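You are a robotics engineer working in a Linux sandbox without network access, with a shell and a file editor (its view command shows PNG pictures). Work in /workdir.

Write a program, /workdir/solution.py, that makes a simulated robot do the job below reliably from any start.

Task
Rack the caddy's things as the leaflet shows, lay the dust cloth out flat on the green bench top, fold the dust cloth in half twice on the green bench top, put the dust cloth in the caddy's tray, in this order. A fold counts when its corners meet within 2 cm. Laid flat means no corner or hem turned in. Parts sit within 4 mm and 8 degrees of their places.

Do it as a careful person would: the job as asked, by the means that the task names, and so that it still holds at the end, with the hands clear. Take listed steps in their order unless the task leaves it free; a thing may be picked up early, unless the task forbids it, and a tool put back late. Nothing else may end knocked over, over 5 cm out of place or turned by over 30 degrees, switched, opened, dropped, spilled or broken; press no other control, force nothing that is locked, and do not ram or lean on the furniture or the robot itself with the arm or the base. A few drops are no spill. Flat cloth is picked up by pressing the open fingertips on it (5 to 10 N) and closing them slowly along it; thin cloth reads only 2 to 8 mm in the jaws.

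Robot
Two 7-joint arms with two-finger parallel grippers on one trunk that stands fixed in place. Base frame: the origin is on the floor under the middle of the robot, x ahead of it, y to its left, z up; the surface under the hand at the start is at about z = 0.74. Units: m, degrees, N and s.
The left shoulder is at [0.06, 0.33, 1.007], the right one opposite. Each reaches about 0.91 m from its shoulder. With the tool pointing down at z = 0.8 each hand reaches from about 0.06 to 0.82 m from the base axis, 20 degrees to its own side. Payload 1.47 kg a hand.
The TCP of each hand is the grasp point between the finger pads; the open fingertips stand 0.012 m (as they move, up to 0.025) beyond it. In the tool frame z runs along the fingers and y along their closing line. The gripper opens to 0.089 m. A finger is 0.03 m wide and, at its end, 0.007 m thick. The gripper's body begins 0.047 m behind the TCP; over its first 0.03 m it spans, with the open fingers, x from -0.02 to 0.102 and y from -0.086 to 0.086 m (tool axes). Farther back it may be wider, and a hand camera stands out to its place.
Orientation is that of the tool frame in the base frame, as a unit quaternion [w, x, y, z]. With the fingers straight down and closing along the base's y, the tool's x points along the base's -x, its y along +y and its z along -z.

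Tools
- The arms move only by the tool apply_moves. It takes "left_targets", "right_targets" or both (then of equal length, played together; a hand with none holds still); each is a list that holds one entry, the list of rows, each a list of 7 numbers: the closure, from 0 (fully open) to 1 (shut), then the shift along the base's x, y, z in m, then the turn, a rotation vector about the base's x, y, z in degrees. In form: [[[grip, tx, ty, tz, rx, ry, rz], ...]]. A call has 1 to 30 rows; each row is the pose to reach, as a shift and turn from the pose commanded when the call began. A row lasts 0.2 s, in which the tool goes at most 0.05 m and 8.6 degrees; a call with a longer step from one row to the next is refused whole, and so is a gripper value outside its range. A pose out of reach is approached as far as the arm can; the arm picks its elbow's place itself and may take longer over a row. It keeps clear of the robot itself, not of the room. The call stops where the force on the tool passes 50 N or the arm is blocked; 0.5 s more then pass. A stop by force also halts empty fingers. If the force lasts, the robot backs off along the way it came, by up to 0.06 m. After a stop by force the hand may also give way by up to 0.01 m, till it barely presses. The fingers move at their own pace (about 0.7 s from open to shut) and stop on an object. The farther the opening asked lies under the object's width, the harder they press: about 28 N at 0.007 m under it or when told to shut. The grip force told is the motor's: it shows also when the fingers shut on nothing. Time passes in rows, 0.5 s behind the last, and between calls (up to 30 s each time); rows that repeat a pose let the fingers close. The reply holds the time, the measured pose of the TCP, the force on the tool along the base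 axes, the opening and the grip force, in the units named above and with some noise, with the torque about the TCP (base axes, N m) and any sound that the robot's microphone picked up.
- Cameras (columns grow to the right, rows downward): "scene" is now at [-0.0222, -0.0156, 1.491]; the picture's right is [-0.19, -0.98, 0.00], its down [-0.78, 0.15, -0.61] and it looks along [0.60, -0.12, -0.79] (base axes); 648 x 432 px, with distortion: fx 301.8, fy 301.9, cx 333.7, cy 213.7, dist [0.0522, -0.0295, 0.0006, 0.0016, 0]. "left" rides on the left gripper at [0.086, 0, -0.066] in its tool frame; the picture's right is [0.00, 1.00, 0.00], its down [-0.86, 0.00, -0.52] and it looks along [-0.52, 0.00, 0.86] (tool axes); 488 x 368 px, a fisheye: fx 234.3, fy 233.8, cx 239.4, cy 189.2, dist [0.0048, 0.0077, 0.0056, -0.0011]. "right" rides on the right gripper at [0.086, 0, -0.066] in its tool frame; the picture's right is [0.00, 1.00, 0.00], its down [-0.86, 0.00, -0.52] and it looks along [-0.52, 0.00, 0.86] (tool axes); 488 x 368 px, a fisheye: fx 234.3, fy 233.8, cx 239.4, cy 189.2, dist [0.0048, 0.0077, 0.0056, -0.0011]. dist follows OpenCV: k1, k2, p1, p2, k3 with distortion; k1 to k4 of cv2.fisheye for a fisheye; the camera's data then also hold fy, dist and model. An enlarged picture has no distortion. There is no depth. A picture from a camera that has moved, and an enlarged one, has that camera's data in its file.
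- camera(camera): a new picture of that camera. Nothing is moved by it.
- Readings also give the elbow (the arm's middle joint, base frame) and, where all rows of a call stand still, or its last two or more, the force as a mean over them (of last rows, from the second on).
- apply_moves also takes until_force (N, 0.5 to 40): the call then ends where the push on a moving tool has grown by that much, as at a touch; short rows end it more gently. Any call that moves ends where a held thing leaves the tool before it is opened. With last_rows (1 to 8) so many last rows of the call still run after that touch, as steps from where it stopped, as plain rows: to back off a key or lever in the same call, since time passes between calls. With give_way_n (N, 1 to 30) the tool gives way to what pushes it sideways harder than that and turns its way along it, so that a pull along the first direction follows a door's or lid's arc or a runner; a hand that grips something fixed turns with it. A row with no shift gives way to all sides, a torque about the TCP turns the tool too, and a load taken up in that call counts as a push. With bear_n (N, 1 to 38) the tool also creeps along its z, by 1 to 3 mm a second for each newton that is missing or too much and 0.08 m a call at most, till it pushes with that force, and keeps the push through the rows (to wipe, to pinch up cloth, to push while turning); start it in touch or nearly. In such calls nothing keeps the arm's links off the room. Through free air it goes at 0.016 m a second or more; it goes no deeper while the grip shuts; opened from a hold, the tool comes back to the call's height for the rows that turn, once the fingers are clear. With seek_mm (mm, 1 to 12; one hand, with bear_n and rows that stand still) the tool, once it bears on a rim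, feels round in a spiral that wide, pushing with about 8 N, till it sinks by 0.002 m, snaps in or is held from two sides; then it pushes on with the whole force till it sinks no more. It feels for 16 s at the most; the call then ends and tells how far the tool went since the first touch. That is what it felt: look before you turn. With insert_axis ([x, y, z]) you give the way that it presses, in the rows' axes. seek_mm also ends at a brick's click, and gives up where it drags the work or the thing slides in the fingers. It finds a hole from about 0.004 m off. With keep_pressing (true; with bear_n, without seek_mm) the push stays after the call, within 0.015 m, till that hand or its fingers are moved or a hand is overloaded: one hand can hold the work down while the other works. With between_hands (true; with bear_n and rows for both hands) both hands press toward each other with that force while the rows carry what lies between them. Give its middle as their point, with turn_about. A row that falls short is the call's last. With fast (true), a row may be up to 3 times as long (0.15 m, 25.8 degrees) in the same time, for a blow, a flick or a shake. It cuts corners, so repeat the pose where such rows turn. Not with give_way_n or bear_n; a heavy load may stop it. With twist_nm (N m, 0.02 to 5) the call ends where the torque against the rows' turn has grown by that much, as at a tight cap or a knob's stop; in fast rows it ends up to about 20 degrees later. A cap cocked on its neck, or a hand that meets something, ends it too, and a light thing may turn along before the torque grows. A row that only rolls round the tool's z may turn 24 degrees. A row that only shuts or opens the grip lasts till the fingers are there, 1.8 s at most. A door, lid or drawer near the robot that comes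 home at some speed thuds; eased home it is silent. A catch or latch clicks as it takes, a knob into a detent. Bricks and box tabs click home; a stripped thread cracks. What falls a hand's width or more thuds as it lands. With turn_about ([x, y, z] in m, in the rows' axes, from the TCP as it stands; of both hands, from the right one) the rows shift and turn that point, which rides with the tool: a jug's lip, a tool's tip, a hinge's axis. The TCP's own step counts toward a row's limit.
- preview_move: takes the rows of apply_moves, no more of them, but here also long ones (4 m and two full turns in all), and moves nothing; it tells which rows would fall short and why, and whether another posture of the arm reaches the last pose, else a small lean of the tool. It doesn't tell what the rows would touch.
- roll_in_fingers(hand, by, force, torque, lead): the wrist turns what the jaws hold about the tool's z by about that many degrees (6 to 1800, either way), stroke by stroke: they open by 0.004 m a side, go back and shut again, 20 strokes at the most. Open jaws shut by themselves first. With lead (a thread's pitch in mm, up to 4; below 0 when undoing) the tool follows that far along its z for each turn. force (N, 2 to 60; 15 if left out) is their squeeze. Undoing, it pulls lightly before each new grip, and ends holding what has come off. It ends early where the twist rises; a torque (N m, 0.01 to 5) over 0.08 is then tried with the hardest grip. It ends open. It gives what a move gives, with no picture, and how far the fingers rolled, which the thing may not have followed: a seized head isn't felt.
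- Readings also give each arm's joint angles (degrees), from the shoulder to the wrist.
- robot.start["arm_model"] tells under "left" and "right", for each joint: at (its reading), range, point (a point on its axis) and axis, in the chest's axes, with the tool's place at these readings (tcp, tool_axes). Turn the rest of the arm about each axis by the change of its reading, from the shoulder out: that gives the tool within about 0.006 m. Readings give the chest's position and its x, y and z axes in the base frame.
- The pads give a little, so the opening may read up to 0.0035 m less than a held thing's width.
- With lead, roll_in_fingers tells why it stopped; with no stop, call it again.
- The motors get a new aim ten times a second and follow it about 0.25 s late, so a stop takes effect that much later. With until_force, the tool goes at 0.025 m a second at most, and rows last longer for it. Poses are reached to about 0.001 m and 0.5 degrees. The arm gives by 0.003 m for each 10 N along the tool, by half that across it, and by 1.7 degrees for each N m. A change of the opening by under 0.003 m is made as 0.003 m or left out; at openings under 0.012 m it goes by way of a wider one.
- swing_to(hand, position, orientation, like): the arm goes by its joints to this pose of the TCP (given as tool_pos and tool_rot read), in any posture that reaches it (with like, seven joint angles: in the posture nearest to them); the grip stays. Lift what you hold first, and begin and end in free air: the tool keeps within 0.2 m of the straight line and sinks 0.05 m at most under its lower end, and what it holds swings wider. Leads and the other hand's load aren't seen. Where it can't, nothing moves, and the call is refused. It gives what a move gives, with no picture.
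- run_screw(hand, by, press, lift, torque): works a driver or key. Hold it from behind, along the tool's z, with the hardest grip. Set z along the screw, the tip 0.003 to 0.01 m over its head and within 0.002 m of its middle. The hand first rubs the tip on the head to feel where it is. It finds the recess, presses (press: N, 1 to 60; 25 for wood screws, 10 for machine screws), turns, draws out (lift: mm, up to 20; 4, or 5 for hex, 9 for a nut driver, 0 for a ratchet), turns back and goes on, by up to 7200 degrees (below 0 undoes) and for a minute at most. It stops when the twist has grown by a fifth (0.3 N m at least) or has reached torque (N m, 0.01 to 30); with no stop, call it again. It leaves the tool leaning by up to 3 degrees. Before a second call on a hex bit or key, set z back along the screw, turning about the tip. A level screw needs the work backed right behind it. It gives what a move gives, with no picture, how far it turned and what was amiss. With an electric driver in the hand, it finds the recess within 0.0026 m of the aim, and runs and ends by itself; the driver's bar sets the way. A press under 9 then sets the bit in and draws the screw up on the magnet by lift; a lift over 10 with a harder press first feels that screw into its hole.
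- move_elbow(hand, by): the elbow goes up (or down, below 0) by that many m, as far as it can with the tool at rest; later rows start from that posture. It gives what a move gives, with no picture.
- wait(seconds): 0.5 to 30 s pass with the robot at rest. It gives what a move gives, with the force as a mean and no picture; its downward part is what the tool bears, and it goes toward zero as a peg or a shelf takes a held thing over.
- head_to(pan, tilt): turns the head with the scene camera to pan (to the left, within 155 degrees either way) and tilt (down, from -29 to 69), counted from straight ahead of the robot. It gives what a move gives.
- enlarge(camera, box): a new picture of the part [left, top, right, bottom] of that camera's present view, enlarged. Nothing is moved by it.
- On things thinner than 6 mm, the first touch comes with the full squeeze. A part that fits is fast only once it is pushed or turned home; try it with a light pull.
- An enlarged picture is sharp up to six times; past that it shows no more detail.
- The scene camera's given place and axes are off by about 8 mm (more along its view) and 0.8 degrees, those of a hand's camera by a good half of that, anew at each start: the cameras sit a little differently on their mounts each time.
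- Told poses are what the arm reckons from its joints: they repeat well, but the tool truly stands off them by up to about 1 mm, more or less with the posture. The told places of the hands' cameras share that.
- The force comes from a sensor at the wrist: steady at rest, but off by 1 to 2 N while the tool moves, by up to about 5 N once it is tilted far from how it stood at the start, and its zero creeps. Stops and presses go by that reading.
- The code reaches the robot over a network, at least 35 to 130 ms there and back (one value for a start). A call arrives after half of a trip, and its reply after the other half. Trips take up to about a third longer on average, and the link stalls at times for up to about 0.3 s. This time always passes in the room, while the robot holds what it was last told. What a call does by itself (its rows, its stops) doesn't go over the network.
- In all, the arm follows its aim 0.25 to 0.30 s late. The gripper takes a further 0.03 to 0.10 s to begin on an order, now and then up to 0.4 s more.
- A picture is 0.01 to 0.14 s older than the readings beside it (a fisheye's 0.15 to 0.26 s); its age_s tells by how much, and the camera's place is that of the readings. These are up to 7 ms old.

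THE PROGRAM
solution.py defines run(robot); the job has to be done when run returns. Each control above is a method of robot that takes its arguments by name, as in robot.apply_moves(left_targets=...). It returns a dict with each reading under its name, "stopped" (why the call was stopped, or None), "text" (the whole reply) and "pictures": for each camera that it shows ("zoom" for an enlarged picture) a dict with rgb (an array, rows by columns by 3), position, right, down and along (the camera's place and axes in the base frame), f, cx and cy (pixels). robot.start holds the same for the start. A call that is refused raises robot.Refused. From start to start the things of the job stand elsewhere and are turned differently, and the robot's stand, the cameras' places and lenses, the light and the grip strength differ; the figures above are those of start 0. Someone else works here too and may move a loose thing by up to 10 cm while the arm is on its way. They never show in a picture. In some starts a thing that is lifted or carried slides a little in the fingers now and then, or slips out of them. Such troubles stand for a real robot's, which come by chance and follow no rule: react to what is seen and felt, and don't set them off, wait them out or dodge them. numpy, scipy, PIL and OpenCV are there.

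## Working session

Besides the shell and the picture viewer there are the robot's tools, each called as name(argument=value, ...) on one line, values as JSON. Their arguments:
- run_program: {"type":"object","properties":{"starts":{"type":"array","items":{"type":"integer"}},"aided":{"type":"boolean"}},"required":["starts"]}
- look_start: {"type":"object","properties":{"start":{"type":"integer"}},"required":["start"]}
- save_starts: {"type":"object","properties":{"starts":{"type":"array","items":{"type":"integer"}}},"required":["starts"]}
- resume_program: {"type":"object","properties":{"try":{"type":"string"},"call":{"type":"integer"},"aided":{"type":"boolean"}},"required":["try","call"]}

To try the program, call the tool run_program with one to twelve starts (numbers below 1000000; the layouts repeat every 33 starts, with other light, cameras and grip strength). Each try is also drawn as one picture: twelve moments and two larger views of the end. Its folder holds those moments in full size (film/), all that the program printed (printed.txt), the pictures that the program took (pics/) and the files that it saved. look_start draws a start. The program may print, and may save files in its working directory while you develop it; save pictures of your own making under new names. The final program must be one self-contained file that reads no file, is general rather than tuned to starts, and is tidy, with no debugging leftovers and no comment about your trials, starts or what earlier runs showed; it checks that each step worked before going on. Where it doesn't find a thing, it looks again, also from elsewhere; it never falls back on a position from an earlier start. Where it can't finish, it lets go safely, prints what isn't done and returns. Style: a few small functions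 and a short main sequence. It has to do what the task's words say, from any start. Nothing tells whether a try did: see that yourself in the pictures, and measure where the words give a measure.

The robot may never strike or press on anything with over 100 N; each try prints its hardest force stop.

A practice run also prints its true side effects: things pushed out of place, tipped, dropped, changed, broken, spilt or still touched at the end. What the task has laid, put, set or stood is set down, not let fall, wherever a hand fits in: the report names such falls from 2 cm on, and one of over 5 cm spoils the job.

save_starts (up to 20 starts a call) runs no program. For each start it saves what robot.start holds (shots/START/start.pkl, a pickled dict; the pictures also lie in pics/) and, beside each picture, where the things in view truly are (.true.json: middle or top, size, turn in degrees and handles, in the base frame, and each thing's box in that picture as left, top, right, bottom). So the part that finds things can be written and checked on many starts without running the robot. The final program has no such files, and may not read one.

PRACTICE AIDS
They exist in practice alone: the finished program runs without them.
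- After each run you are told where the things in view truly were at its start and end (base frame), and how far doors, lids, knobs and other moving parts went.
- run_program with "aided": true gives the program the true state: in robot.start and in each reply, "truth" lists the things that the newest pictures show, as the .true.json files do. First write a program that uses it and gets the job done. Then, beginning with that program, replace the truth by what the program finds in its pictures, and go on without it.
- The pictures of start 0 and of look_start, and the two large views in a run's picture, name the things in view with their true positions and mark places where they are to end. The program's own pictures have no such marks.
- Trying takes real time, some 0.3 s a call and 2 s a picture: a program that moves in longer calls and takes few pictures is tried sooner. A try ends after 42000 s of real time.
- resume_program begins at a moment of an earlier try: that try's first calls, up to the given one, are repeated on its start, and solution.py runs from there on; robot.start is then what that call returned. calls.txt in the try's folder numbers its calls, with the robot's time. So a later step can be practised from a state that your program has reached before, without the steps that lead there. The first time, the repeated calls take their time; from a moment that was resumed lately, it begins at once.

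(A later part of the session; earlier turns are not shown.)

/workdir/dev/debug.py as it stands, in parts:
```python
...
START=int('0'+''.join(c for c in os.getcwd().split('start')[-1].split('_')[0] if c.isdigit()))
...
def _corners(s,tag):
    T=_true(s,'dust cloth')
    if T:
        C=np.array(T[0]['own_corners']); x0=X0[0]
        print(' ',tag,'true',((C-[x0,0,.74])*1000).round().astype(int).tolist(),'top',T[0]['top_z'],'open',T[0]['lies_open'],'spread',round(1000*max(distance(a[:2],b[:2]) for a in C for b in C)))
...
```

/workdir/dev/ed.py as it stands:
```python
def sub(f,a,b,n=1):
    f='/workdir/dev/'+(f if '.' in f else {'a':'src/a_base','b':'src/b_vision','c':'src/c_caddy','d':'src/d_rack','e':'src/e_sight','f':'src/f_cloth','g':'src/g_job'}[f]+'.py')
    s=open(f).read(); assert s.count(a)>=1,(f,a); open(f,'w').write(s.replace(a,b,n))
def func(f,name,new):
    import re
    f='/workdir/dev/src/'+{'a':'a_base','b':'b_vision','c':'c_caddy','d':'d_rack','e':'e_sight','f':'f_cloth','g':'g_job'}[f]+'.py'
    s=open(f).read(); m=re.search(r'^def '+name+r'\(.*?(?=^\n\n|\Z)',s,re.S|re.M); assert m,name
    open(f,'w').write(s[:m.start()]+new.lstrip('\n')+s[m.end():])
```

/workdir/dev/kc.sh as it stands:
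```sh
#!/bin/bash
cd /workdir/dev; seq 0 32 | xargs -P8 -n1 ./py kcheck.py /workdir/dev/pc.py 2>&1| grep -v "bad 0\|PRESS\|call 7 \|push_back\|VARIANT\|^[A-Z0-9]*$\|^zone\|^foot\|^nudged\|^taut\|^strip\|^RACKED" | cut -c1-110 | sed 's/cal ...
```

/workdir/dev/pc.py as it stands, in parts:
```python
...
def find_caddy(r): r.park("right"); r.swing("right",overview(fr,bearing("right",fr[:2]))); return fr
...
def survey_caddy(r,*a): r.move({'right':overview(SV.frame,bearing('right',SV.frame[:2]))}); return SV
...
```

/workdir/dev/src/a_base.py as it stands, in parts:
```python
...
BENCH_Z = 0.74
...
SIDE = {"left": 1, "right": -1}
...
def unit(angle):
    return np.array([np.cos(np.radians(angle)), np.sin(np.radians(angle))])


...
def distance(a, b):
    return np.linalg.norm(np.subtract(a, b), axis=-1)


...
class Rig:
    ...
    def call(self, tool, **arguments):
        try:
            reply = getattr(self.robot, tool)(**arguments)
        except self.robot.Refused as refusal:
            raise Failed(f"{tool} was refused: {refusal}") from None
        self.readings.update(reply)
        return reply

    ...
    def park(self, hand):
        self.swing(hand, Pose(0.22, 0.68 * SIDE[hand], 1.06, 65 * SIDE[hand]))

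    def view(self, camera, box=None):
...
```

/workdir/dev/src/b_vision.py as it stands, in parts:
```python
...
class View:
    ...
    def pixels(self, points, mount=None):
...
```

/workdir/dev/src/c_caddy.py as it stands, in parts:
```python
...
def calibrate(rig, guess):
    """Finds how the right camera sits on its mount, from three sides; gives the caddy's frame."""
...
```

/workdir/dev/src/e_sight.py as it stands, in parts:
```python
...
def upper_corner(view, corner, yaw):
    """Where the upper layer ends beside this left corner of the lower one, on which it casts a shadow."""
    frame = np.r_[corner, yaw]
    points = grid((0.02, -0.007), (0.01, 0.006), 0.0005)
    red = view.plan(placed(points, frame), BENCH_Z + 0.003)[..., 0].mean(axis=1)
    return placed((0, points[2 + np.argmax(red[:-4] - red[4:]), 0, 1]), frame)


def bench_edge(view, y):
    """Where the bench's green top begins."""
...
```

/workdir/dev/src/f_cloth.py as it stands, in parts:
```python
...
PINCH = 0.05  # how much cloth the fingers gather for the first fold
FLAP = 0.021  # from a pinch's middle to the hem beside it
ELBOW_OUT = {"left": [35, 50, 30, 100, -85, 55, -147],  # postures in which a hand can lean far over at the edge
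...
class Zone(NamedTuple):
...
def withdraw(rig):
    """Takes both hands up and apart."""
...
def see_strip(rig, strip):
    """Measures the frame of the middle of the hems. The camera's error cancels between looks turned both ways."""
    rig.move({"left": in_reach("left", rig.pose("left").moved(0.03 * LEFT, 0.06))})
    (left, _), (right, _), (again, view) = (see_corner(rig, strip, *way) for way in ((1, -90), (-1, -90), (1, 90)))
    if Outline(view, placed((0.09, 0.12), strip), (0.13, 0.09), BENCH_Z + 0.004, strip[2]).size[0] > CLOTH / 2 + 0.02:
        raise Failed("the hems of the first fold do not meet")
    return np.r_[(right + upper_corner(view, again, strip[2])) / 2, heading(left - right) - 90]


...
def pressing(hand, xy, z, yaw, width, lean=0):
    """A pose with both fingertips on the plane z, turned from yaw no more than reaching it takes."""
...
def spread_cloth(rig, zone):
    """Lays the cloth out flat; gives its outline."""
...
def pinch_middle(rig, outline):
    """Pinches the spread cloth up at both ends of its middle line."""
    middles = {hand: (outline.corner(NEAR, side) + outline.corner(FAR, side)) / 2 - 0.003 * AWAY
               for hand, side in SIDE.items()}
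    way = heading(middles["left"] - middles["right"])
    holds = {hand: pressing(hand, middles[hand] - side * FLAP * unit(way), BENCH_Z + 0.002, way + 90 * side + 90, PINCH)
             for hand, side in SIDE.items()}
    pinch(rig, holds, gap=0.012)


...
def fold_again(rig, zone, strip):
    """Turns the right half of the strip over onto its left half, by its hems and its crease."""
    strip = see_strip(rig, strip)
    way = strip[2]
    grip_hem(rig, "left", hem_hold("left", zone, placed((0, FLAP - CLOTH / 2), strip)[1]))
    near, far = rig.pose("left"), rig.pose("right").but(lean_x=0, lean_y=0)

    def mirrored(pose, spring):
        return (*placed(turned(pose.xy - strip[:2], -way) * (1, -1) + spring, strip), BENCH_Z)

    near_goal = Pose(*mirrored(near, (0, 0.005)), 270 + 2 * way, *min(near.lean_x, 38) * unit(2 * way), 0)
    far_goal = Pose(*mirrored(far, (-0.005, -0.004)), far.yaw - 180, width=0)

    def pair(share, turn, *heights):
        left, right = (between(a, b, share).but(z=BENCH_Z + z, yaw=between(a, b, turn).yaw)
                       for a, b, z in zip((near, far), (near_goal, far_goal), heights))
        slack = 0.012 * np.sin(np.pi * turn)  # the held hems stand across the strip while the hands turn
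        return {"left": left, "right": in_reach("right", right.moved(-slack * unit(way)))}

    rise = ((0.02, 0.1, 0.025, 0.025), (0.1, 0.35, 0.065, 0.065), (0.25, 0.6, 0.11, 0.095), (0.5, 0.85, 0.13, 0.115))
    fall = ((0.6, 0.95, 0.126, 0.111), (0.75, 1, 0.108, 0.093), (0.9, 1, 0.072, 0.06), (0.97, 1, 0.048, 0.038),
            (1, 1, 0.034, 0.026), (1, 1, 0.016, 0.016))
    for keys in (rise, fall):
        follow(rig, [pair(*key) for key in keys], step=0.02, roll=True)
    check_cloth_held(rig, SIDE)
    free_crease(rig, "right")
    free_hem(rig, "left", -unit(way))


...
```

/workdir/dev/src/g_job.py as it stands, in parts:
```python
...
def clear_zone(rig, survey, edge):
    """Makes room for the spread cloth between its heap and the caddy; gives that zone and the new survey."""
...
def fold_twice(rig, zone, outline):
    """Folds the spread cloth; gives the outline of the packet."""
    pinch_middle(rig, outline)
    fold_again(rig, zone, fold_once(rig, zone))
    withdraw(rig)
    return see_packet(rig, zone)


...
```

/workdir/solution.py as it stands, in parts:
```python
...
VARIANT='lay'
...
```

run_program(starts=[1089,1093,1096,1099,1116], aided=true)

```text
start 1089: the program ran to its end; ended at 224 s after 114 calls; force stops 0; side effects: dust cloth is still touched; picture: runs/056_start1089/film.png
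truly, at the start (base frame, m): blue tester pot middle [0.452, -0.427, 0.774], turned -7.0 degrees; green tester pot middle [0.47, -0.282, 0.774], turned -7.0 degrees; red tester pot middle [0.615, -0.301, 0.774], turned -7.0 degrees; roller sleeve middle [0.606, -0.373, 0.796], turned -97.0 degrees; roller sleeve middle [0.597, -0.445, 0.796], turned -97.0 degrees; yellow edging tape middle [0.538, -0.324, 0.758], turned -97.0 degrees; purple edging tape middle [0.528, -0.404, 0.758], turned -97.0 degrees; sanding sponge middle [0.461, -0.355, 0.783], turned 173.0 degrees; dust cloth middle [0.606, 0.198, 0.757], its own corners [[0.7, 0.322, 0.745], [0.493, 0.284, 0.745], [0.498, 0.08, 0.755], [0.723, 0.114, 0.745]], 43% lying open; green bench top top [0.721, -0.12, 0.74], turned -90.0 degrees; caddy's tray top [0.533, -0.364, 0.746], turned -97.0 degrees; cloth tray middle [0.607, 0.196, 0.748], turned -81.0 degrees; paint caddy middle [0.59, -0.371, 0.775], turned -97.0 degrees
truly, at the end (base frame, m): blue tester pot middle [0.441, -0.535, 0.774], turned -11.0 degrees; green tester pot middle [0.47, -0.392, 0.774], turned -12.0 degrees; red tester pot middle [0.613, -0.415, 0.774], turned -6.0 degrees; roller sleeve middle [0.555, -0.539, 0.763], turned -43.0 degrees; roller sleeve middle [0.591, -0.559, 0.797], turned -98.0 degrees; yellow edging tape middle [0.537, -0.439, 0.758], turned -99.0 degrees; purple edging tape middle [0.521, -0.515, 0.758], turned -99.0 degrees; sanding sponge middle [0.453, -0.491, 0.784], turned 167.0 degrees; dust cloth middle [0.249, -0.685, 0.912], its own corners [[0.29, -0.688, 0.741], [0.294, -0.712, 0.745], [0.222, -0.633, 0.915], [0.214, -0.638, 0.914]], 11% lying open; green bench top top [0.721, -0.12, 0.74],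 turned -90.0 degrees; caddy's tray top [0.533, -0.482, 0.746], turned -97.0 degrees

start 1093: the program ran to its end; ended at 267 s after 125 calls; force stops 0; side effects: dust cloth is still touched; picture: runs/056_start1093/film.png
truly, at the start (base frame, m): blue tester pot middle [0.593, -0.114, 0.774], turned -105.0 degrees; green tester pot middle [0.734, -0.152, 0.774], turned -105.0 degrees; red tester pot middle [0.695, -0.293, 0.774], turned -105.0 degrees; roller sleeve middle [0.625, -0.274, 0.796], turned 165.0 degrees; roller sleeve middle [0.554, -0.255, 0.796], turned 165.0 degrees; yellow edging tape middle [0.683, -0.214, 0.758], turned 165.0 degrees; purple edging tape middle [0.605, -0.193, 0.758], turned 165.0 degrees; sanding sponge middle [0.663, -0.133, 0.783], turned 75.0 degrees; dust cloth middle [0.607, 0.275, 0.757], its own corners [[0.651, 0.425, 0.745], [0.471, 0.315, 0.745], [0.547, 0.126, 0.755], [0.746, 0.238, 0.745]], 43% lying open; green bench top top [0.721, -0.02, 0.74], turned -90.0 degrees; caddy's tray top [0.644, -0.204, 0.746], turned 165.0 degrees; cloth tray middle [0.608, 0.273, 0.748], turned -60.0 degrees
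truly, at the end (base frame, m): blue tester pot middle [0.593, -0.359, 0.774], turned -101.0 degrees; green tester pot middle [0.722, -0.366, 0.774], turned -96.0 degrees; red tester pot middle [0.712, -0.485, 0.774], turned -95.0 degrees; roller sleeve middle [0.635, -0.5, 0.796], turned 176.0 degrees; roller sleeve middle [0.552, -0.497, 0.796], turned 163.0 degrees; yellow edging tape middle [0.687, -0.416, 0.758], turned 174.0 degrees; purple edging tape middle [0.605, -0.419, 0.758], turned 173.0 degrees; sanding sponge middle [0.661, -0.366, 0.783], turned 81.0 degrees; dust cloth middle [0.24, -0.694, 0.91], its own corners [[0.26, -0.658, 0.741], [0.265, -0.682, 0.741], [0.258, -0.641, 0.917], [0.249, -0.64, 0.913]], 11% lying open; green bench top top [0.721, -0.02, 0.74], turned -90.0 degrees; caddy's tray top [0.646, -0.44, 0.746], turned 166.0 degrees

start 1096: the program ran to its end; ended at 229 s after 115 calls; force stops 0; side effects: dust cloth is still touched; picture: runs/056_start1096/film.png
truly, at the start (base frame, m): blue tester pot middle [0.424, -0.289, 0.774], turned -80.0 degrees; green tester pot middle [0.568, -0.265, 0.774], turned -80.0 degrees; red tester pot middle [0.592, -0.409, 0.774], turned -80.0 degrees; roller sleeve middle [0.52, -0.421, 0.796], turned -170.0 degrees; roller sleeve middle [0.448, -0.433, 0.796], turned -170.0 degrees; yellow edging tape middle [0.547, -0.342, 0.758], turned -170.0 degrees; purple edging tape middle [0.468, -0.355, 0.758], turned -170.0 degrees; sanding sponge middle [0.496, -0.277, 0.783], turned 100.0 degrees; dust cloth middle [0.6, 0.289, 0.757], its own corners [[0.718, 0.391, 0.745], [0.507, 0.397, 0.745], [0.469, 0.197, 0.755], [0.697, 0.183, 0.745]], 42% lying open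; green bench top top [0.671, -0.02, 0.74], turned -90.0 degrees; caddy's tray top [0.508, -0.349, 0.746], turned -170.0 degrees; paint caddy middle [0.517, -0.405, 0.775], turned -170.0 degrees; cloth tray middle [0.6, 0.287, 0.748], turned -93.0 degrees; leaflet middle [0.808, -0.07, 0.873], turned -95.0 degrees
truly, at the end (base frame, m): blue tester pot middle [0.424, -0.328, 0.774], turned -83.0 degrees; green tester pot middle [0.566, -0.314, 0.774], turned -82.0 degrees; red tester pot middle [0.59, -0.455, 0.774], turned -83.0 degrees; roller sleeve middle [0.445, -0.48, 0.778], turned -15.0 degrees; roller sleeve middle [0.321, -0.634, 0.756], turned 96.0 degrees; yellow edging tape middle [0.547, -0.388, 0.758], turned -170.0 degrees; purple edging tape middle [0.466, -0.395, 0.758], turned -173.0 degrees; sanding sponge middle [0.528, -0.446, 0.773], turned 85.0 degrees; dust cloth middle [0.233, -0.703, 0.907], its own corners [[0.249, -0.672, 0.741], [0.284, -0.712, 0.741], [0.214, -0.66, 0.908], [0.208, -0.651, 0.908]], 11% lying open; green bench top top [0.671, -0.02, 0.74], turned -90.0 degrees; caddy's tray top [0.506, -0.396, 0.746], turned -171.0 degrees

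start 1099: the program ran to its end; ended at 226 s after 105 calls; force stops 0; side effects: dust cloth is still touched; picture: runs/056_start1099/film.png
truly, at the start (base frame, m): blue tester pot middle [0.452, -0.516, 0.774], turned -1.0 degrees; green tester pot middle [0.454, -0.37, 0.774], turned -1.0 degrees; red tester pot middle [0.6, -0.372, 0.774], turned -1.0 degrees; roller sleeve middle [0.599, -0.445, 0.796], turned -91.0 degrees; roller sleeve middle [0.598, -0.518, 0.796], turned -91.0 degrees; yellow edging tape middle [0.527, -0.404, 0.758], turned -91.0 degrees; purple edging tape middle [0.525, -0.484, 0.758], turned -91.0 degrees; sanding sponge middle [0.453, -0.443, 0.783], turned 179.0 degrees; dust cloth middle [0.587, 0.28, 0.757], its own corners [[0.711, 0.375, 0.745], [0.501, 0.392, 0.745], [0.452, 0.195, 0.755], [0.678, 0.169, 0.745]], 42% lying open; green bench top top [0.721, -0.02, 0.74], turned -90.0 degrees; caddy's tray top [0.526, -0.444, 0.746], turned -91.0 degrees; paint caddy middle [0.583, -0.445, 0.775], turned -91.0 degrees; cloth tray middle [0.587, 0.278, 0.748], turned -96.0 degrees
truly, at the end (base frame, m): blue tester pot middle [0.452, -0.517, 0.774], turned -1.0 degrees; green tester pot middle [0.454, -0.37, 0.774], turned -1.0 degrees; red tester pot middle [0.6, -0.372, 0.774], turned -1.0 degrees; roller sleeve middle [0.565, -0.505, 0.763], turned 148.0 degrees; roller sleeve middle [0.598, -0.518, 0.796], turned -91.0 degrees; yellow edging tape middle [0.527, -0.404, 0.758], turned -91.0 degrees; purple edging tape middle [0.525, -0.484, 0.758], turned -92.0 degrees; sanding sponge middle [0.452, -0.469, 0.783], turned 176.0 degrees; dust cloth middle [0.219, -0.715, 0.907], its own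 corners [[0.162, -0.764, 0.731], [0.165, -0.748, 0.745], [0.235, -0.656, 0.908], [0.216, -0.652, 0.907]], 13% lying open; green bench top top [0.721, -0.02, 0.74], turned -90.0 degrees; caddy's tray top [0.526, -0.444, 0.746], turned -91.0 degrees

start 1116: the program ran to its end; ended at 237 s after 114 calls; force stops 0; side effects: dust cloth is still touched; picture: runs/056_start1116/film.png
truly, at the start (base frame, m): blue tester pot middle [0.552, -0.232, 0.774], turned -120.0 degrees; green tester pot middle [0.679, -0.304, 0.774], turned -120.0 degrees; red tester pot middle [0.607, -0.431, 0.774], turned -120.0 degrees; roller sleeve middle [0.543, -0.395, 0.796], turned 150.0 degrees; roller sleeve middle [0.48, -0.359, 0.796], turned 150.0 degrees; yellow edging tape middle [0.614, -0.351, 0.758], turned 150.0 degrees; purple edging tape middle [0.544, -0.311, 0.758], turned 150.0 degrees; sanding sponge middle [0.615, -0.268, 0.783], turned 60.0 degrees; dust cloth middle [0.653, 0.314, 0.757], its own corners [[0.779, 0.406, 0.745], [0.569, 0.428, 0.745], [0.516, 0.231, 0.755], [0.742, 0.2, 0.745]], 43% lying open; green bench top top [0.671, -0.02, 0.74], turned -90.0 degrees; caddy's tray top [0.579, -0.331, 0.746], turned 150.0 degrees; paint caddy middle [0.551, -0.381, 0.775], turned 150.0 degrees
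truly, at the end (base frame, m): blue tester pot middle [0.552, -0.28, 0.774], turned -118.0 degrees; green tester pot middle [0.68, -0.342, 0.774], turned -117.0 degrees; red tester pot middle [0.612, -0.471, 0.774], turned -118.0 degrees; roller sleeve middle [0.523, -0.49, 0.79], turned 137.0 degrees; roller sleeve middle [0.471, -0.511, 0.785], turned 173.0 degrees; yellow edging tape middle [0.617, -0.392, 0.758], turned 152.0 degrees; purple edging tape middle [0.546, -0.357, 0.758], turned 152.0 degrees; sanding sponge middle [0.636, -0.326, 0.784], turned 59.0 degrees; dust cloth middle [0.221, -0.677, 0.913], its own corners [[0.194, -0.597, 0.747], [0.201, -0.613, 0.756], [0.261, -0.653, 0.914], [0.255, -0.649, 0.914]], 15% lying open; green bench top top [0.671, -0.02, 0.74], turned -90.0 degrees; caddy's tray top [0.581, -0.379, 0.746], turned 151.0 degrees
```

```bash
cd /workdir; cat > dev/se.py <<'E'
"""se.py RUN: a=c0-c1, b=c3-c2 and the mean corners for each K tag"""
import sys,glob,re,json,numpy as np
np.set_printoptions(suppress=True,precision=1,linewidth=200)
g=lambda l:np.array(json.loads(re.search(r'true (\[\[.*?\]\])',l)[1]),float)
R={}
for d in sorted(glob.glob(f'/workdir/runs/{sys.argv[1]}_start*')):
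    L=open(d+'/log.txt').read().split('\n'); y=float([l for l in L if l.startswith('zone')][0].split()[2])*1000
    for l in L:
        m=re.match(r'\s*K (\S+) true',l)
        if m: R.setdefault(m[1],[]).append(g(l)-[0,y,0])
for k,A in R.items():
    A=np.array(A); a=A[:,0]-A[:,1]; b=A[:,3]-A[:,2]
    print(f'{k:10}',len(A),'a',a.mean(0)[:2],'b',b.mean(0)[:2],'ay',a[:,1].astype(int),'by',b[:,1].astype(int),'bx',b[:,0].astype(int),'L',A[:,:2].mean((0,1)).round(),'R',A[:,2:].mean((0,1)).round())
E
dev/py se.py 056; grep -h "^  *K" runs/056_start1096/log.txt | cut -c1-100
```

```text
now        5 a [ 2.2 10.4] b [2.  3.4] ay [ 9 10 11 11 11] by [3 2 3 3 6] bx [2 1 2 2 3] L [ 14. 188.   2.] R [ -27. -148.   -5.]
straight   5 a [ 2.2 10.6] b [1.6 4. ] ay [ 9 10 10 11 13] by [4 2 4 4 6] bx [2 0 1 3 2] L [ -8. 171.   2.] R [ -10. -168.    2.]
natural    5 a [1.8 9.6] b [2.2 3.8] ay [ 9  9  9 10 11] by [4 3 3 4 5] bx [2 0 3 3 3] L [ 15. 188.   2.] R [ -27. -148.   -5.]
left20     5 a [ 2.  10.4] b [1.4 4. ] ay [ 9 10 10 11 12] by [4 3 3 4 6] bx [2 0 2 1 2] L [ 14. 187.   2.] R [ -27. -149.   -5.]
right20    5 a [ 1.8 10.4] b [1.6 3.8] ay [ 9 10 10 11 12] by [4 2 3 4 6] bx [2 1 2 2 1] L [ 14. 188.   2.] R [ -27. -148.   -4.]
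late       5 a [ 3.2 10.4] b [1.4 4. ] ay [ 9 10  9 11 13] by [5 2 4 3 6] bx [2 0 2 1 2] L [ 13. 186.   2.] R [ -26. -150.   -4.]
lateleft   5 a [ 1.8 10. ] b [1.4 3.4] ay [ 8 10  9 11 12] by [3 2 2 4 6] bx [2 0 3 1 1] L [ 14. 185.   2.] R [ -26. -150.   -4.]
askew      5 a [2.  9.6] b [1.8 3.6] ay [ 8 10 10 10 10] by [4 2 3 3 6] bx [2 0 3 2 2] L [ 15. 188.   2.] R [ -27. -148.   -5.]
earlyleft  5 a [ 2.2 10.2] b [1.4 4. ] ay [ 9  9 10 11 12] by [4 3 3 4 6] bx [2 0 1 2 2] L [ 14. 187.   2.] R [ -27. -148.   -5.]
freed      10 a [ 2.2 10.2] b [1.8 3.6] ay [ 9  9 10 10  9  9 11 11 12 12] by [4 4 3 3 2 2 3 3 6 6] bx [2 2 0 0 3 3 2 2 2 2] L [ 14. 187.   2.] R [ -26. -149.   -4.]
  K askew true [[12, 144, 1], [12, 134, 3], [-30, -199, -6], [-27, -196, -7]] top 0.768 open 0.5 spr
  K earlyleft true [[13, 144, 1], [13, 134, 3], [-29, -198, -5], [-28, -195, -6]] top 0.768 open 0.5
  K now true [[13, 144, 1], [12, 133, 3], [-29, -199, -5], [-27, -196, -6]] top 0.768 open 0.5 sprea
  K straight true [[-9, 126, 1], [-9, 116, 3], [-10, -220, 3], [-9, -216, 1]] top 0.768 open 0.49 sp
  K natural true [[13, 143, 1], [12, 134, 3], [-28, -200, -4], [-25, -197, -5]] top 0.767 open 0.5 s
  K left20 true [[12, 142, 1], [11, 132, 3], [-26, -201, -3], [-24, -198, -4]] top 0.768 open 0.5 sp
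  K right20 true [[12, 142, 1], [12, 132, 3], [-27, -201, -3], [-25, -198, -4]] top 0.768 open 0.5 s
  K late true [[13, 140, 1], [12, 131, 3], [-25, -203, -2], [-23, -199, -3]] top 0.769 open 0.5 spre
  K lateleft true [[13, 140, 1], [13, 131, 3], [-27, -202, -3], [-24, -200, -4]] top 0.768 open 0.5 
  K freed true [[13, 140, 1], [13, 131, 3], [-27, -202, -3], [-24, -200, -4]] top 0.768 open 0.51 sp
  K freed true [[13, 140, 1], [13, 131, 3], [-27, -202, -3], [-24, -200, -4]] top 0.768 open 0.51 sp
```

```bash
cd /workdir; cat > dev/l2.py <<'E'
import sys,glob,re,json,numpy as np
np.set_printoptions(suppress=True,precision=2,linewidth=200)
g=lambda l:np.array(json.loads(re.search(r'true (\[\[.*?\]\])',l)[1]),float)
h=lambda v:np.degrees(np.arctan2(v[1],v[0])); n=np.linalg.norm
R=[]
for d in sorted(glob.glob('/workdir/runs/05[0-2]_start*')):
    L=open(d+'/log.txt').read().split('\n')
    if not any('peek true' in l for l in L): continue
    Q=g([l for l in L[:L.index('FLAT')] if ' true [[' in l][-1]); S=g([l for l in L if 'peek true' in l][0])
    pin=[l for l in L[L.index('FLAT'):] if l.startswith('pinched')][0]
    P=np.array([json.loads(x) for x in re.findall(r'[lr]:(\[.*?\])',pin)])*1000; Y=np.array([json.loads(x) for x in re.findall(r'\] (\[.*?\]) F',pin)])
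    side=h(Q[0]-Q[1]+Q[3]-Q[2]); hem=h(Q[0]-Q[3]+Q[1]-Q[2])-90
    R.append([n(Q[1]-Q[2]),n(Q[0]-Q[3]),n(Q[0]-Q[1]),n(Q[3]-Q[2]),side,hem,side-hem,h(P[0]-P[1])-90,Y[0,0]+90,Y[1,0]-90,*(S[0]-S[1])[:2],*(S[3]-S[2])[:2],n(S[1]-S[2]),n(S[0]-S[3])])
R=np.array(R); N='near far left right side hem shear line yawL yawR ax ay bx by up low'.split()
for k,s in enumerate(N): print(s,R[:,k].mean().round(1),R[:,k].std().round(1),end=' | ')
print(len(R)); sh=(R[:,11]+R[:,13])/2
A=np.c_[R[:,6],R[:,7]-R[:,5],R[:,8]-R[:,4],R[:,9]-R[:,4],np.ones(len(R))]; c=np.linalg.lstsq(A,sh,rcond=None)[0]; print(c,sh.std(),(sh-A@c).std())
print(np.c_[R[:,6],R[:,7]-R[:,5],R[:,8]-R[:,4],R[:,9]-R[:,4],R[:,10:14]][::2].T)
E
dev/py l2.py
```

```text
near 334.8 1.3 | far 338.1 1.1 | left 342.5 1.4 | right 340.4 1.4 | side 1.4 0.6 | hem 0.4 0.6 | shear 1.0 0.3 | line 0.2 0.4 | yawL 0.2 0.4 | yawR 0.2 0.4 | ax 2.2 1.4 | ay 9.1 1.7 | bx 2.1 2.7 | by 2.8 2.5 | up 335.3 1.4 | low 341.5 0.6 | 28
[ 3.43  1.25  0.31 -1.42  1.27] 2.00597004372611 1.3687138751753365
[[ 0.92  0.84  0.91  0.83  0.83  1.51  0.99  1.67  1.17  0.5   1.26  1.16  1.51  0.75]
 [-0.45  0.14 -0.09 -0.18  0.03  0.43 -0.5  -0.33 -0.3  -0.74  0.09 -0.63  0.15 -0.36]
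 [-1.17 -0.84 -1.19 -1.09 -0.43 -1.25 -1.84 -1.93 -1.51 -1.35 -1.34 -1.18 -1.09 -1.09]
 [-1.17 -0.84 -1.19 -1.09 -0.43 -1.25 -0.84 -1.93 -1.51 -1.35 -1.34 -2.18 -1.09 -1.09]
 [ 3.    4.    1.    2.    3.    5.    4.    3.    2.    2.    2.    1.    2.   -1.  ]
 [ 9.    9.   10.    6.   10.   10.    8.   13.   10.    6.   10.   10.    8.    5.  ]
 [ 0.    2.   -1.   11.    1.    2.    4.    2.    3.    4.    0.    3.    6.    5.  ]
 [ 4.    4.    2.   -3.    1.    7.    1.    6.    4.   -1.    6.    4.    2.   -3.  ]]
```

```bash
cd /workdir; cat > dev/m_057.py <<'E'

STARTS=[1089+k for k in (0,2,4,7,10,12,14,16,19,22,27,32)]
K=STARTS.index(START) if START in STARTS else int(os.environ.get('K',0))
SKEW=[6,11,16][K%3]; VARIANT='s%02d'%SKEW
def look(rig,tag):
    rig.call('enlarge',camera='scene',box=[100,100,548,400]); _corners(rig,'K '+tag)
def zoom(rig,xy,r,z=0.745):
    if not hasattr(rig,'head'): rig.head=rig.view('scene')
    X=np.r_[xy,z]; u,v=rig.head.pixels(X); k=302*r/distance(X,rig.head.position)
    rig.call('enlarge',camera='scene',box=[int(max(0,u-1.5*k)),int(max(0,v-k)),int(min(648,u+1.5*k)),int(min(432,v+k))])
_cc=check_cloth_held
def check_cloth_held(rig,hands):
    who=sys._getframe(1).f_code.co_name
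    if who=='fold_again': rig.view('left'); _corners(rig,'K s1')
    _cc(rig,hands)
def do_job(rig):
    rig.park("left")
    rig.call("head_to", pan=0, tilt=50)
    survey = survey_caddy(rig, calibrate(rig, find_caddy(rig)))
    edge = bench_edge(rig.view("scene"), 0)
    zone, survey = clear_zone(rig, survey, edge)
    packet=fold_twice(rig, zone, spread_cloth(rig, zone))
    withdraw(rig); rig.park('right'); zoom(rig,packet.centre,0.1)
    yield
E
cp dev/src/f_cloth.py dev/f_cloth_054.py; cp dev/src/e_sight.py dev/e_sight_054.py
cd dev; cat > l.py <<'E'
from ed import *
sub('f','''    holds = {hand: pressing(hand, middles[hand] - side * FLAP * unit(way), BENCH_Z + 0.002, way + 90 * side + 90, PINCH)
             for hand, side in SIDE.items()}
''','''    holds = {hand: pressing(hand, middles[hand] - side * FLAP * unit(way), BENCH_Z + 0.002,
                            way + SKEW + 90 * side + 90, PINCH) for hand, side in SIDE.items()}
''')
sub('f','''FLAP = 0.021''','''SKEW = 11  # of that pinch: it shifts the upper layer to the left, where the second fold takes it inside
FLAP = 0.021''')
sub('f','(right + upper_corner(view, again, strip[2])) / 2','(right + again) / 2')
sub('f','mirrored(near, (0, 0.005))','mirrored(near, (-0.002, 0.001))')
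sub('f','mirrored(far, (-0.005, -0.004))','mirrored(far, (-0.005, -0.008))')
E
python3 l.py; cd ..; dev/build.sh dev/m_057.py; K=2 timeout 500 dev/kc.sh 30 | grep -v "^ *[0-9]* corner " | tail -8
```

```text
     33 Stopped, because 'NoneType' object has no attribute 'pixels'. Not done: rack the things, lay the cloth flat, f
      4 -
      2 UNREACHABLE  right [0.818 0.1   0.752] 0.01 [ 48. 109. -95.  27.  -2.  20.  19.]
```

run_program(starts=[1089,1091,1093,1096,1099,1101,1103,1105,1108], aided=true)

```text
start 1089: the program ran to its end; ended at 213 s after 112 calls; force stops 0; side effects: none; picture: runs/057_start1089/film.png
truly, at the start (base frame, m): blue tester pot middle [0.452, -0.427, 0.774], turned -7.0 degrees; green tester pot middle [0.47, -0.282, 0.774], turned -7.0 degrees; red tester pot middle [0.615, -0.301, 0.774], turned -7.0 degrees; roller sleeve middle [0.606, -0.373, 0.796], turned -97.0 degrees; roller sleeve middle [0.597, -0.445, 0.796], turned -97.0 degrees; yellow edging tape middle [0.538, -0.324, 0.758], turned -97.0 degrees; purple edging tape middle [0.528, -0.404, 0.758], turned -97.0 degrees; sanding sponge middle [0.461, -0.355, 0.783], turned 173.0 degrees; dust cloth middle [0.606, 0.198, 0.757], its own corners [[0.7, 0.322, 0.745], [0.493, 0.284, 0.745], [0.498, 0.08, 0.755], [0.723, 0.114, 0.745]], 43% lying open; green bench top top [0.721, -0.12, 0.74], turned -90.0 degrees; caddy's tray top [0.533, -0.364, 0.746], turned -97.0 degrees; cloth tray middle [0.607, 0.196, 0.748], turned -81.0 degrees; paint caddy middle [0.59, -0.371, 0.775], turned -97.0 degrees
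truly, at the end (base frame, m): blue tester pot middle [0.443, -0.537, 0.774], turned -11.0 degrees; green tester pot middle [0.47, -0.396, 0.774], turned -11.0 degrees; red tester pot middle [0.613, -0.418, 0.774], turned -6.0 degrees; roller sleeve middle [0.604, -0.493, 0.796], turned -97.0 degrees; roller sleeve middle [0.592, -0.563, 0.796], turned -98.0 degrees; yellow edging tape middle [0.537, -0.442, 0.758], turned -99.0 degrees; purple edging tape middle [0.522, -0.517, 0.758], turned -99.0 degrees; sanding sponge middle [0.459, -0.471, 0.783], turned 170.0 degrees; dust cloth middle [0.485, -0.034, 0.745], its own corners [[0.416, 0.055, 0.741], [0.415, 0.048, 0.743], [0.407, 0.05, 0.744], [0.417, 0.056, 0.747]], 27% lying open; green bench top top [0.721, -0.12, 0.74], turned -90.0 degrees; caddy's tray top [0.533, -0.484, 0.746], turned -97.0 degrees

start 1091: the program ran to its end; ended at 224 s after 113 calls; force stops 0; side effects: none; picture: runs/057_start1091/film.png
truly, at the start (base frame, m): blue tester pot middle [0.77, -0.356, 0.774], turned 174.0 degrees; green tester pot middle [0.755, -0.501, 0.774], turned 174.0 degrees; red tester pot middle [0.61, -0.487, 0.774], turned 174.0 degrees; roller sleeve middle [0.617, -0.414, 0.796], turned 84.0 degrees; roller sleeve middle [0.625, -0.342, 0.796], turned 84.0 degrees; yellow edging tape middle [0.686, -0.461, 0.758], turned 84.0 degrees; purple edging tape middle [0.694, -0.382, 0.758], turned 84.0 degrees; sanding sponge middle [0.763, -0.429, 0.783], turned -6.0 degrees; dust cloth middle [0.575, 0.127, 0.757], its own corners [[0.709, 0.208, 0.745], [0.502, 0.249, 0.745], [0.431, 0.059, 0.755], [0.652, 0.006, 0.745]], 43% lying open; green bench top top [0.721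, -0.12, 0.74], turned -90.0 degrees; caddy's tray top [0.69, -0.421, 0.746], turned 84.0 degrees; cloth tray middle [0.575, 0.125, 0.748], turned -103.0 degrees
truly, at the end (base frame, m): blue tester pot middle [0.759, -0.471, 0.774], turned 177.0 degrees; green tester pot middle [0.755, -0.622, 0.774], turned 179.0 degrees; red tester pot middle [0.608, -0.611, 0.774], turned 172.0 degrees; roller sleeve middle [0.615, -0.538, 0.796], turned 85.0 degrees; roller sleeve middle [0.618, -0.463, 0.796], turned 87.0 degrees; yellow edging tape middle [0.682, -0.583, 0.758], turned 87.0 degrees; purple edging tape middle [0.685, -0.498, 0.758], turned 87.0 degrees; sanding sponge middle [0.756, -0.55, 0.783], turned -5.0 degrees; dust cloth middle [0.477, -0.092, 0.745], its own corners [[0.417, 0.002, 0.741], [0.415, -0.002, 0.743], [0.404, -0.002, 0.743], [0.41, 0.0, 0.746]], 28% lying open; green bench top top [0.721, -0.12, 0.74], turned -90.0 degrees; caddy's tray top [0.687, -0.55, 0.746], turned 84.0 degrees

start 1093: the program ran to its end; ended at 249 s after 123 calls; force stops 0; side effects: none; picture: runs/057_start1093/film.png
truly, at the start (base frame, m): blue tester pot middle [0.593, -0.114, 0.774], turned -105.0 degrees; green tester pot middle [0.734, -0.152, 0.774], turned -105.0 degrees; red tester pot middle [0.695, -0.293, 0.774], turned -105.0 degrees; roller sleeve middle [0.625, -0.274, 0.796], turned 165.0 degrees; roller sleeve middle [0.554, -0.255, 0.796], turned 165.0 degrees; yellow edging tape middle [0.683, -0.214, 0.758], turned 165.0 degrees; purple edging tape middle [0.605, -0.193, 0.758], turned 165.0 degrees; sanding sponge middle [0.663, -0.133, 0.783], turned 75.0 degrees; dust cloth middle [0.607, 0.275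, 0.757], its own corners [[0.651, 0.425, 0.745], [0.471, 0.315, 0.745], [0.547, 0.126, 0.755], [0.746, 0.238, 0.745]], 43% lying open; green bench top top [0.721, -0.02, 0.74], turned -90.0 degrees; caddy's tray top [0.644, -0.204, 0.746], turned 165.0 degrees; cloth tray middle [0.608, 0.273, 0.748], turned -60.0 degrees
truly, at the end (base frame, m): blue tester pot middle [0.593, -0.355, 0.774], turned -100.0 degrees; green tester pot middle [0.725, -0.364, 0.774], turned -94.0 degrees; red tester pot middle [0.713, -0.482, 0.774], turned -94.0 degrees; roller sleeve middle [0.637, -0.499, 0.796], turned 177.0 degrees; roller sleeve middle [0.554, -0.496, 0.796], turned 164.0 degrees; yellow edging tape middle [0.688, -0.412, 0.758], turned 176.0 degrees; purple edging tape middle [0.607, -0.418, 0.758], turned 174.0 degrees; sanding sponge middle [0.661, -0.364, 0.783], turned 82.0 degrees; dust cloth middle [0.48, 0.02, 0.746], its own corners [[0.421, 0.111, 0.741], [0.422, 0.109, 0.743], [0.406, 0.098, 0.741], [0.416, 0.107, 0.745]], 27% lying open; green bench top top [0.721, -0.02, 0.74], turned -90.0 degrees; caddy's tray top [0.648, -0.438, 0.746], turned 166.0 degrees

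start 1096: the program ran to its end; ended at 217 s after 113 calls; force stops 0; side effects: none; picture: runs/057_start1096/film.png
truly, at the start (base frame, m): blue tester pot middle [0.424, -0.289, 0.774], turned -80.0 degrees; green tester pot middle [0.568, -0.265, 0.774], turned -80.0 degrees; red tester pot middle [0.592, -0.409, 0.774], turned -80.0 degrees; roller sleeve middle [0.52, -0.421, 0.796], turned -170.0 degrees; roller sleeve middle [0.448, -0.433, 0.796], turned -170.0 degrees; yellow edging tape middle [0.547, -0.342, 0.758], turned -170.0 degrees; purple edging tape middle [0.468, -0.355, 0.758], turned -170.0 degrees; sanding sponge middle [0.496, -0.277, 0.783], turned 100.0 degrees; dust cloth middle [0.6, 0.289, 0.757], its own corners [[0.718, 0.391, 0.745], [0.507, 0.397, 0.745], [0.469, 0.197, 0.755], [0.697, 0.183, 0.745]], 42% lying open; green bench top top [0.671, -0.02, 0.74], turned -90.0 degrees; caddy's tray top [0.508, -0.349, 0.746], turned -170.0 degrees; paint caddy middle [0.517, -0.405, 0.775], turned -170.0 degrees; cloth tray middle [0.6, 0.287, 0.748], turned -93.0 degrees; leaflet middle [0.808, -0.07, 0.873], turned -95.0 degrees
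truly, at the end (base frame, m): blue tester pot middle [0.423, -0.326, 0.774], turned -84.0 degrees; green tester pot middle [0.566, -0.314, 0.774], turned -82.0 degrees; red tester pot middle [0.588, -0.455, 0.774], turned -83.0 degrees; roller sleeve middle [0.515, -0.465, 0.796], turned -173.0 degrees; roller sleeve middle [0.441, -0.473, 0.796], turned -174.0 degrees; yellow edging tape middle [0.545, -0.386, 0.758], turned -173.0 degrees; purple edging tape middle [0.466, -0.394, 0.758], turned -173.0 degrees; sanding sponge middle [0.495, -0.322, 0.783], turned 98.0 degrees; dust cloth middle [0.433, 0.055, 0.746], its own corners [[0.366, 0.142, 0.741], [0.364, 0.135, 0.742], [0.355, 0.131, 0.747], [0.365, 0.139, 0.745]], 26% lying open; green bench top top [0.671, -0.02, 0.74], turned -90.0 degrees; caddy's tray top [0.505, -0.395, 0.746], turned -172.0 degrees

start 1099: the program ran to its end; ended at 221 s after 103 calls; force stops 0; side effects: none; picture: runs/057_start1099/film.png
truly, at the start (base frame, m): blue tester pot middle [0.452, -0.516, 0.774], turned -1.0 degrees; green tester pot middle [0.454, -0.37, 0.774], turned -1.0 degrees; red tester pot middle [0.6, -0.372, 0.774], turned -1.0 degrees; roller sleeve middle [0.599, -0.445, 0.796], turned -91.0 degrees; roller sleeve middle [0.598, -0.518, 0.796], turned -91.0 degrees; yellow edging tape middle [0.527, -0.404, 0.758], turned -91.0 degrees; purple edging tape middle [0.525, -0.484, 0.758], turned -91.0 degrees; sanding sponge middle [0.453, -0.443, 0.783], turned 179.0 degrees; dust cloth middle [0.587, 0.28, 0.757], its own corners [[0.711, 0.375, 0.745], [0.501, 0.392, 0.745], [0.452, 0.195, 0.755], [0.678, 0.169, 0.745]], 42% lying open; green bench top top [0.721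, -0.02, 0.74], turned -90.0 degrees; caddy's tray top [0.526, -0.444, 0.746], turned -91.0 degrees; paint caddy middle [0.583, -0.445, 0.775], turned -91.0 degrees; cloth tray middle [0.587, 0.278, 0.748], turned -96.0 degrees
truly, at the end (base frame, m): blue tester pot middle [0.452, -0.516, 0.774], turned -1.0 degrees; green tester pot middle [0.454, -0.37, 0.774], turned -1.0 degrees; red tester pot middle [0.6, -0.372, 0.774], turned -1.0 degrees; roller sleeve middle [0.599, -0.445, 0.796], turned -91.0 degrees; roller sleeve middle [0.598, -0.518, 0.796], turned -91.0 degrees; yellow edging tape middle [0.527, -0.404, 0.758], turned -91.0 degrees; purple edging tape middle [0.525, -0.484, 0.758], turned -91.0 degrees; sanding sponge middle [0.453, -0.443, 0.783], turned 179.0 degrees; dust cloth middle [0.48, 0.05, 0.746], its own corners [[0.411, 0.138, 0.741], [0.41, 0.131, 0.742], [0.405, 0.136, 0.744], [0.416, 0.139, 0.746]], 27% lying open; green bench top top [0.721, -0.02, 0.74], turned -90.0 degrees; caddy's tray top [0.526, -0.444, 0.746], turned -91.0 degrees

start 1101: the program ran to its end; ended at 210 s after 102 calls; force stops 0; side effects: none; picture: runs/057_start1101/film.png
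truly, at the start (base frame, m): blue tester pot middle [0.621, -0.763, 0.774], turned 63.0 degrees; green tester pot middle [0.491, -0.697, 0.774], turned 63.0 degrees; red tester pot middle [0.556, -0.567, 0.774], turned 63.0 degrees; roller sleeve middle [0.621, -0.599, 0.796], turned -27.0 degrees; roller sleeve middle [0.687, -0.632, 0.796], turned -27.0 degrees; yellow edging tape middle [0.553, -0.647, 0.758], turned -27.0 degrees; purple edging tape middle [0.625, -0.683, 0.758], turned -27.0 degrees; sanding sponge middle [0.556, -0.73, 0.783], turned -117.0 degrees; dust cloth middle [0.605, 0.166, 0.757], its own corners [[0.709, 0.282, 0.745], [0.499, 0.261, 0.745], [0.487, 0.057, 0.755], [0.714, 0.072, 0.745]], 42% lying open; green bench top top [0.721, -0.12, 0.74], turned -90.0 degrees; caddy's tray top [0.589, -0.665, 0.746], turned -27.0 degrees; cloth tray middle [0.605, 0.163, 0.748], turned -85.0 degrees; leaflet middle [0.867, -0.013, 0.873], turned -91.0 degrees; paint caddy middle [0.614, -0.614, 0.775], turned -27.0 degrees
truly, at the end (base frame, m): blue tester pot middle [0.621, -0.763, 0.774], turned 63.0 degrees; green tester pot middle [0.491, -0.697, 0.774], turned 63.0 degrees; red tester pot middle [0.556, -0.567, 0.774], turned 63.0 degrees; roller sleeve middle [0.621, -0.599, 0.796], turned -27.0 degrees; roller sleeve middle [0.687, -0.632, 0.796], turned -27.0 degrees; yellow edging tape middle [0.553, -0.647, 0.758], turned -27.0 degrees; purple edging tape middle [0.625, -0.683, 0.758], turned -27.0 degrees; sanding sponge middle [0.556, -0.73, 0.783], turned -117.0 degrees; dust cloth middle [0.479, -0.061, 0.746], its own corners [[0.415, 0.032, 0.741], [0.415, 0.03, 0.743], [0.4, 0.017, 0.749], [0.412, 0.029, 0.747]],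 27% lying open; green bench top top [0.721, -0.12, 0.74], turned -90.0 degrees; caddy's tray top [0.589, -0.665, 0.746], turned -27.0 degrees

start 1103: the program ran to its end; ended at 197 s after 103 calls; force stops 0; side effects: none; picture: runs/057_start1103/film.png
truly, at the start (base frame, m): blue tester pot middle [0.634, -0.597, 0.774], turned 94.0 degrees; green tester pot middle [0.488, -0.607, 0.774], turned 94.0 degrees; red tester pot middle [0.478, -0.462, 0.774], turned 94.0 degrees; roller sleeve middle [0.551, -0.457, 0.796], turned 4.0 degrees; roller sleeve middle [0.624, -0.452, 0.796], turned 4.0 degrees; yellow edging tape middle [0.516, -0.532, 0.758], turned 4.0 degrees; purple edging tape middle [0.596, -0.527, 0.758], turned 4.0 degrees; sanding sponge middle [0.561, -0.602, 0.783], turned -86.0 degrees; dust cloth middle [0.44, 0.289, 0.757], its own corners [[0.544, 0.405, 0.745], [0.335, 0.383, 0.745], [0.323, 0.18, 0.755], [0.55, 0.196, 0.745]], 43% lying open; green bench top top [0.571, 0.03, 0.74], turned -90.0 degrees; caddy's tray top [0.556, -0.53, 0.746], turned 4.0 degrees; leaflet middle [0.72, 0.08, 0.873], turned -94.0 degrees; paint caddy middle [0.552, -0.473, 0.775], turned 4.0 degrees; cloth tray middle [0.441, 0.286, 0.748], turned -85.0 degrees
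truly, at the end (base frame, m): blue tester pot middle [0.634, -0.597, 0.774], turned 94.0 degrees; green tester pot middle [0.488, -0.607, 0.774], turned 94.0 degrees; red tester pot middle [0.478, -0.462, 0.774], turned 94.0 degrees; roller sleeve middle [0.551, -0.457, 0.796], turned 4.0 degrees; roller sleeve middle [0.624, -0.452, 0.796], turned 4.0 degrees; yellow edging tape middle [0.516, -0.532, 0.758], turned 4.0 degrees; purple edging tape middle [0.596, -0.527, 0.758], turned 4.0 degrees; sanding sponge middle [0.561, -0.602, 0.783], turned -86.0 degrees; dust cloth middle [0.333, 0.055, 0.746], its own corners [[0.263, 0.135, 0.741], [0.262, 0.129, 0.743], [0.255, 0.129, 0.748], [0.263, 0.141, 0.749]], 26% lying open; green bench top top [0.571, 0.03, 0.74], turned -90.0 degrees; caddy's tray top [0.556, -0.53, 0.746], turned 4.0 degrees

start 1105: the program ran to its end; ended at 204 s after 103 calls; force stops 0; side effects: none; picture: runs/057_start1105/film.png
truly, at the start (base frame, m): blue tester pot middle [0.531, -0.4, 0.774], turned -81.0 degrees; green tester pot middle [0.676, -0.377, 0.774], turned -81.0 degrees; red tester pot middle [0.699, -0.521, 0.774], turned -81.0 degrees; roller sleeve middle [0.627, -0.533, 0.796], turned -171.0 degrees; roller sleeve middle [0.554, -0.544, 0.796], turned -171.0 degrees; yellow edging tape middle [0.655, -0.454, 0.758], turned -171.0 degrees; purple edging tape middle [0.575, -0.467, 0.758], turned -171.0 degrees; sanding sponge middle [0.603, -0.389, 0.783], turned 99.0 degrees; dust cloth middle [0.597, 0.217, 0.757], its own corners [[0.739, 0.282, 0.745], [0.537, 0.345, 0.745], [0.446, 0.163, 0.755], [0.661, 0.088, 0.745]], 43% lying open; green bench top top [0.721, -0.12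, 0.74], turned -90.0 degrees; caddy's tray top [0.615, -0.461, 0.746], turned -171.0 degrees; cloth tray middle [0.596, 0.214, 0.748], turned -109.0 degrees; paint caddy middle [0.624, -0.517, 0.775], turned -171.0 degrees
truly, at the end (base frame, m): blue tester pot middle [0.531, -0.4, 0.774], turned -81.0 degrees; green tester pot middle [0.676, -0.377, 0.774], turned -81.0 degrees; red tester pot middle [0.699, -0.521, 0.774], turned -81.0 degrees; roller sleeve middle [0.627, -0.533, 0.796], turned -171.0 degrees; roller sleeve middle [0.554, -0.544, 0.796], turned -171.0 degrees; yellow edging tape middle [0.655, -0.454, 0.758], turned -171.0 degrees; purple edging tape middle [0.575, -0.467, 0.758], turned -171.0 degrees; sanding sponge middle [0.603, -0.389, 0.783], turned 99.0 degrees; dust cloth middle [0.483, -0.007, 0.745], its own corners [[0.42, 0.086, 0.741], [0.419, 0.081, 0.743], [0.406, 0.078, 0.741], [0.415, 0.084, 0.748]], 28% lying open; green bench top top [0.721, -0.12, 0.74], turned -90.0 degrees; caddy's tray top [0.615, -0.461, 0.746], turned -171.0 degrees

start 1108: the program ran to its end; ended at 217 s after 108 calls; force stops 0; side effects: none; picture: runs/057_start1108/film.png
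truly, at the start (base frame, m): blue tester pot middle [0.523, -0.328, 0.774], turned -118.0 degrees; green tester pot middle [0.652, -0.396, 0.774], turned -118.0 degrees; red tester pot middle [0.584, -0.525, 0.774], turned -118.0 degrees; roller sleeve middle [0.52, -0.491, 0.796], turned 152.0 degrees; roller sleeve middle [0.455, -0.457, 0.796], turned 152.0 degrees; yellow edging tape middle [0.589, -0.445, 0.758], turned 152.0 degrees; purple edging tape middle [0.518, -0.408, 0.758], turned 152.0 degrees; sanding sponge middle [0.588, -0.362, 0.783], turned 62.0 degrees; dust cloth middle [0.611, 0.32, 0.757], its own corners [[0.735, 0.415, 0.745], [0.525, 0.434, 0.745], [0.475, 0.236, 0.755], [0.701, 0.208, 0.745]], 43% lying open; green bench top top [0.771, -0.02, 0.74], turned -90.0 degrees; caddy's tray top [0.554, -0.427, 0.746], turned 152.0 degrees; paint caddy middle [0.527, -0.477, 0.775], turned 152.0 degrees
truly, at the end (base frame, m): blue tester pot middle [0.523, -0.328, 0.774], turned -118.0 degrees; green tester pot middle [0.652, -0.396, 0.774], turned -118.0 degrees; red tester pot middle [0.584, -0.525, 0.774], turned -118.0 degrees; roller sleeve middle [0.52, -0.491, 0.796], turned 152.0 degrees; roller sleeve middle [0.455, -0.457, 0.796], turned 152.0 degrees; yellow edging tape middle [0.589, -0.445, 0.758], turned 152.0 degrees; purple edging tape middle [0.518, -0.408, 0.758], turned 152.0 degrees; sanding sponge middle [0.588, -0.362, 0.783], turned 62.0 degrees; dust cloth middle [0.524, 0.052, 0.746], its own corners [[0.457, 0.139, 0.741], [0.457, 0.136, 0.743], [0.45, 0.137, 0.744], [0.457, 0.14, 0.747]], 27% lying open; green bench top top [0.771, -0.02, 0.74], turned -90.0 degrees; caddy's tray top [0.554, -0.427, 0.746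], turned 152.0 degrees
```

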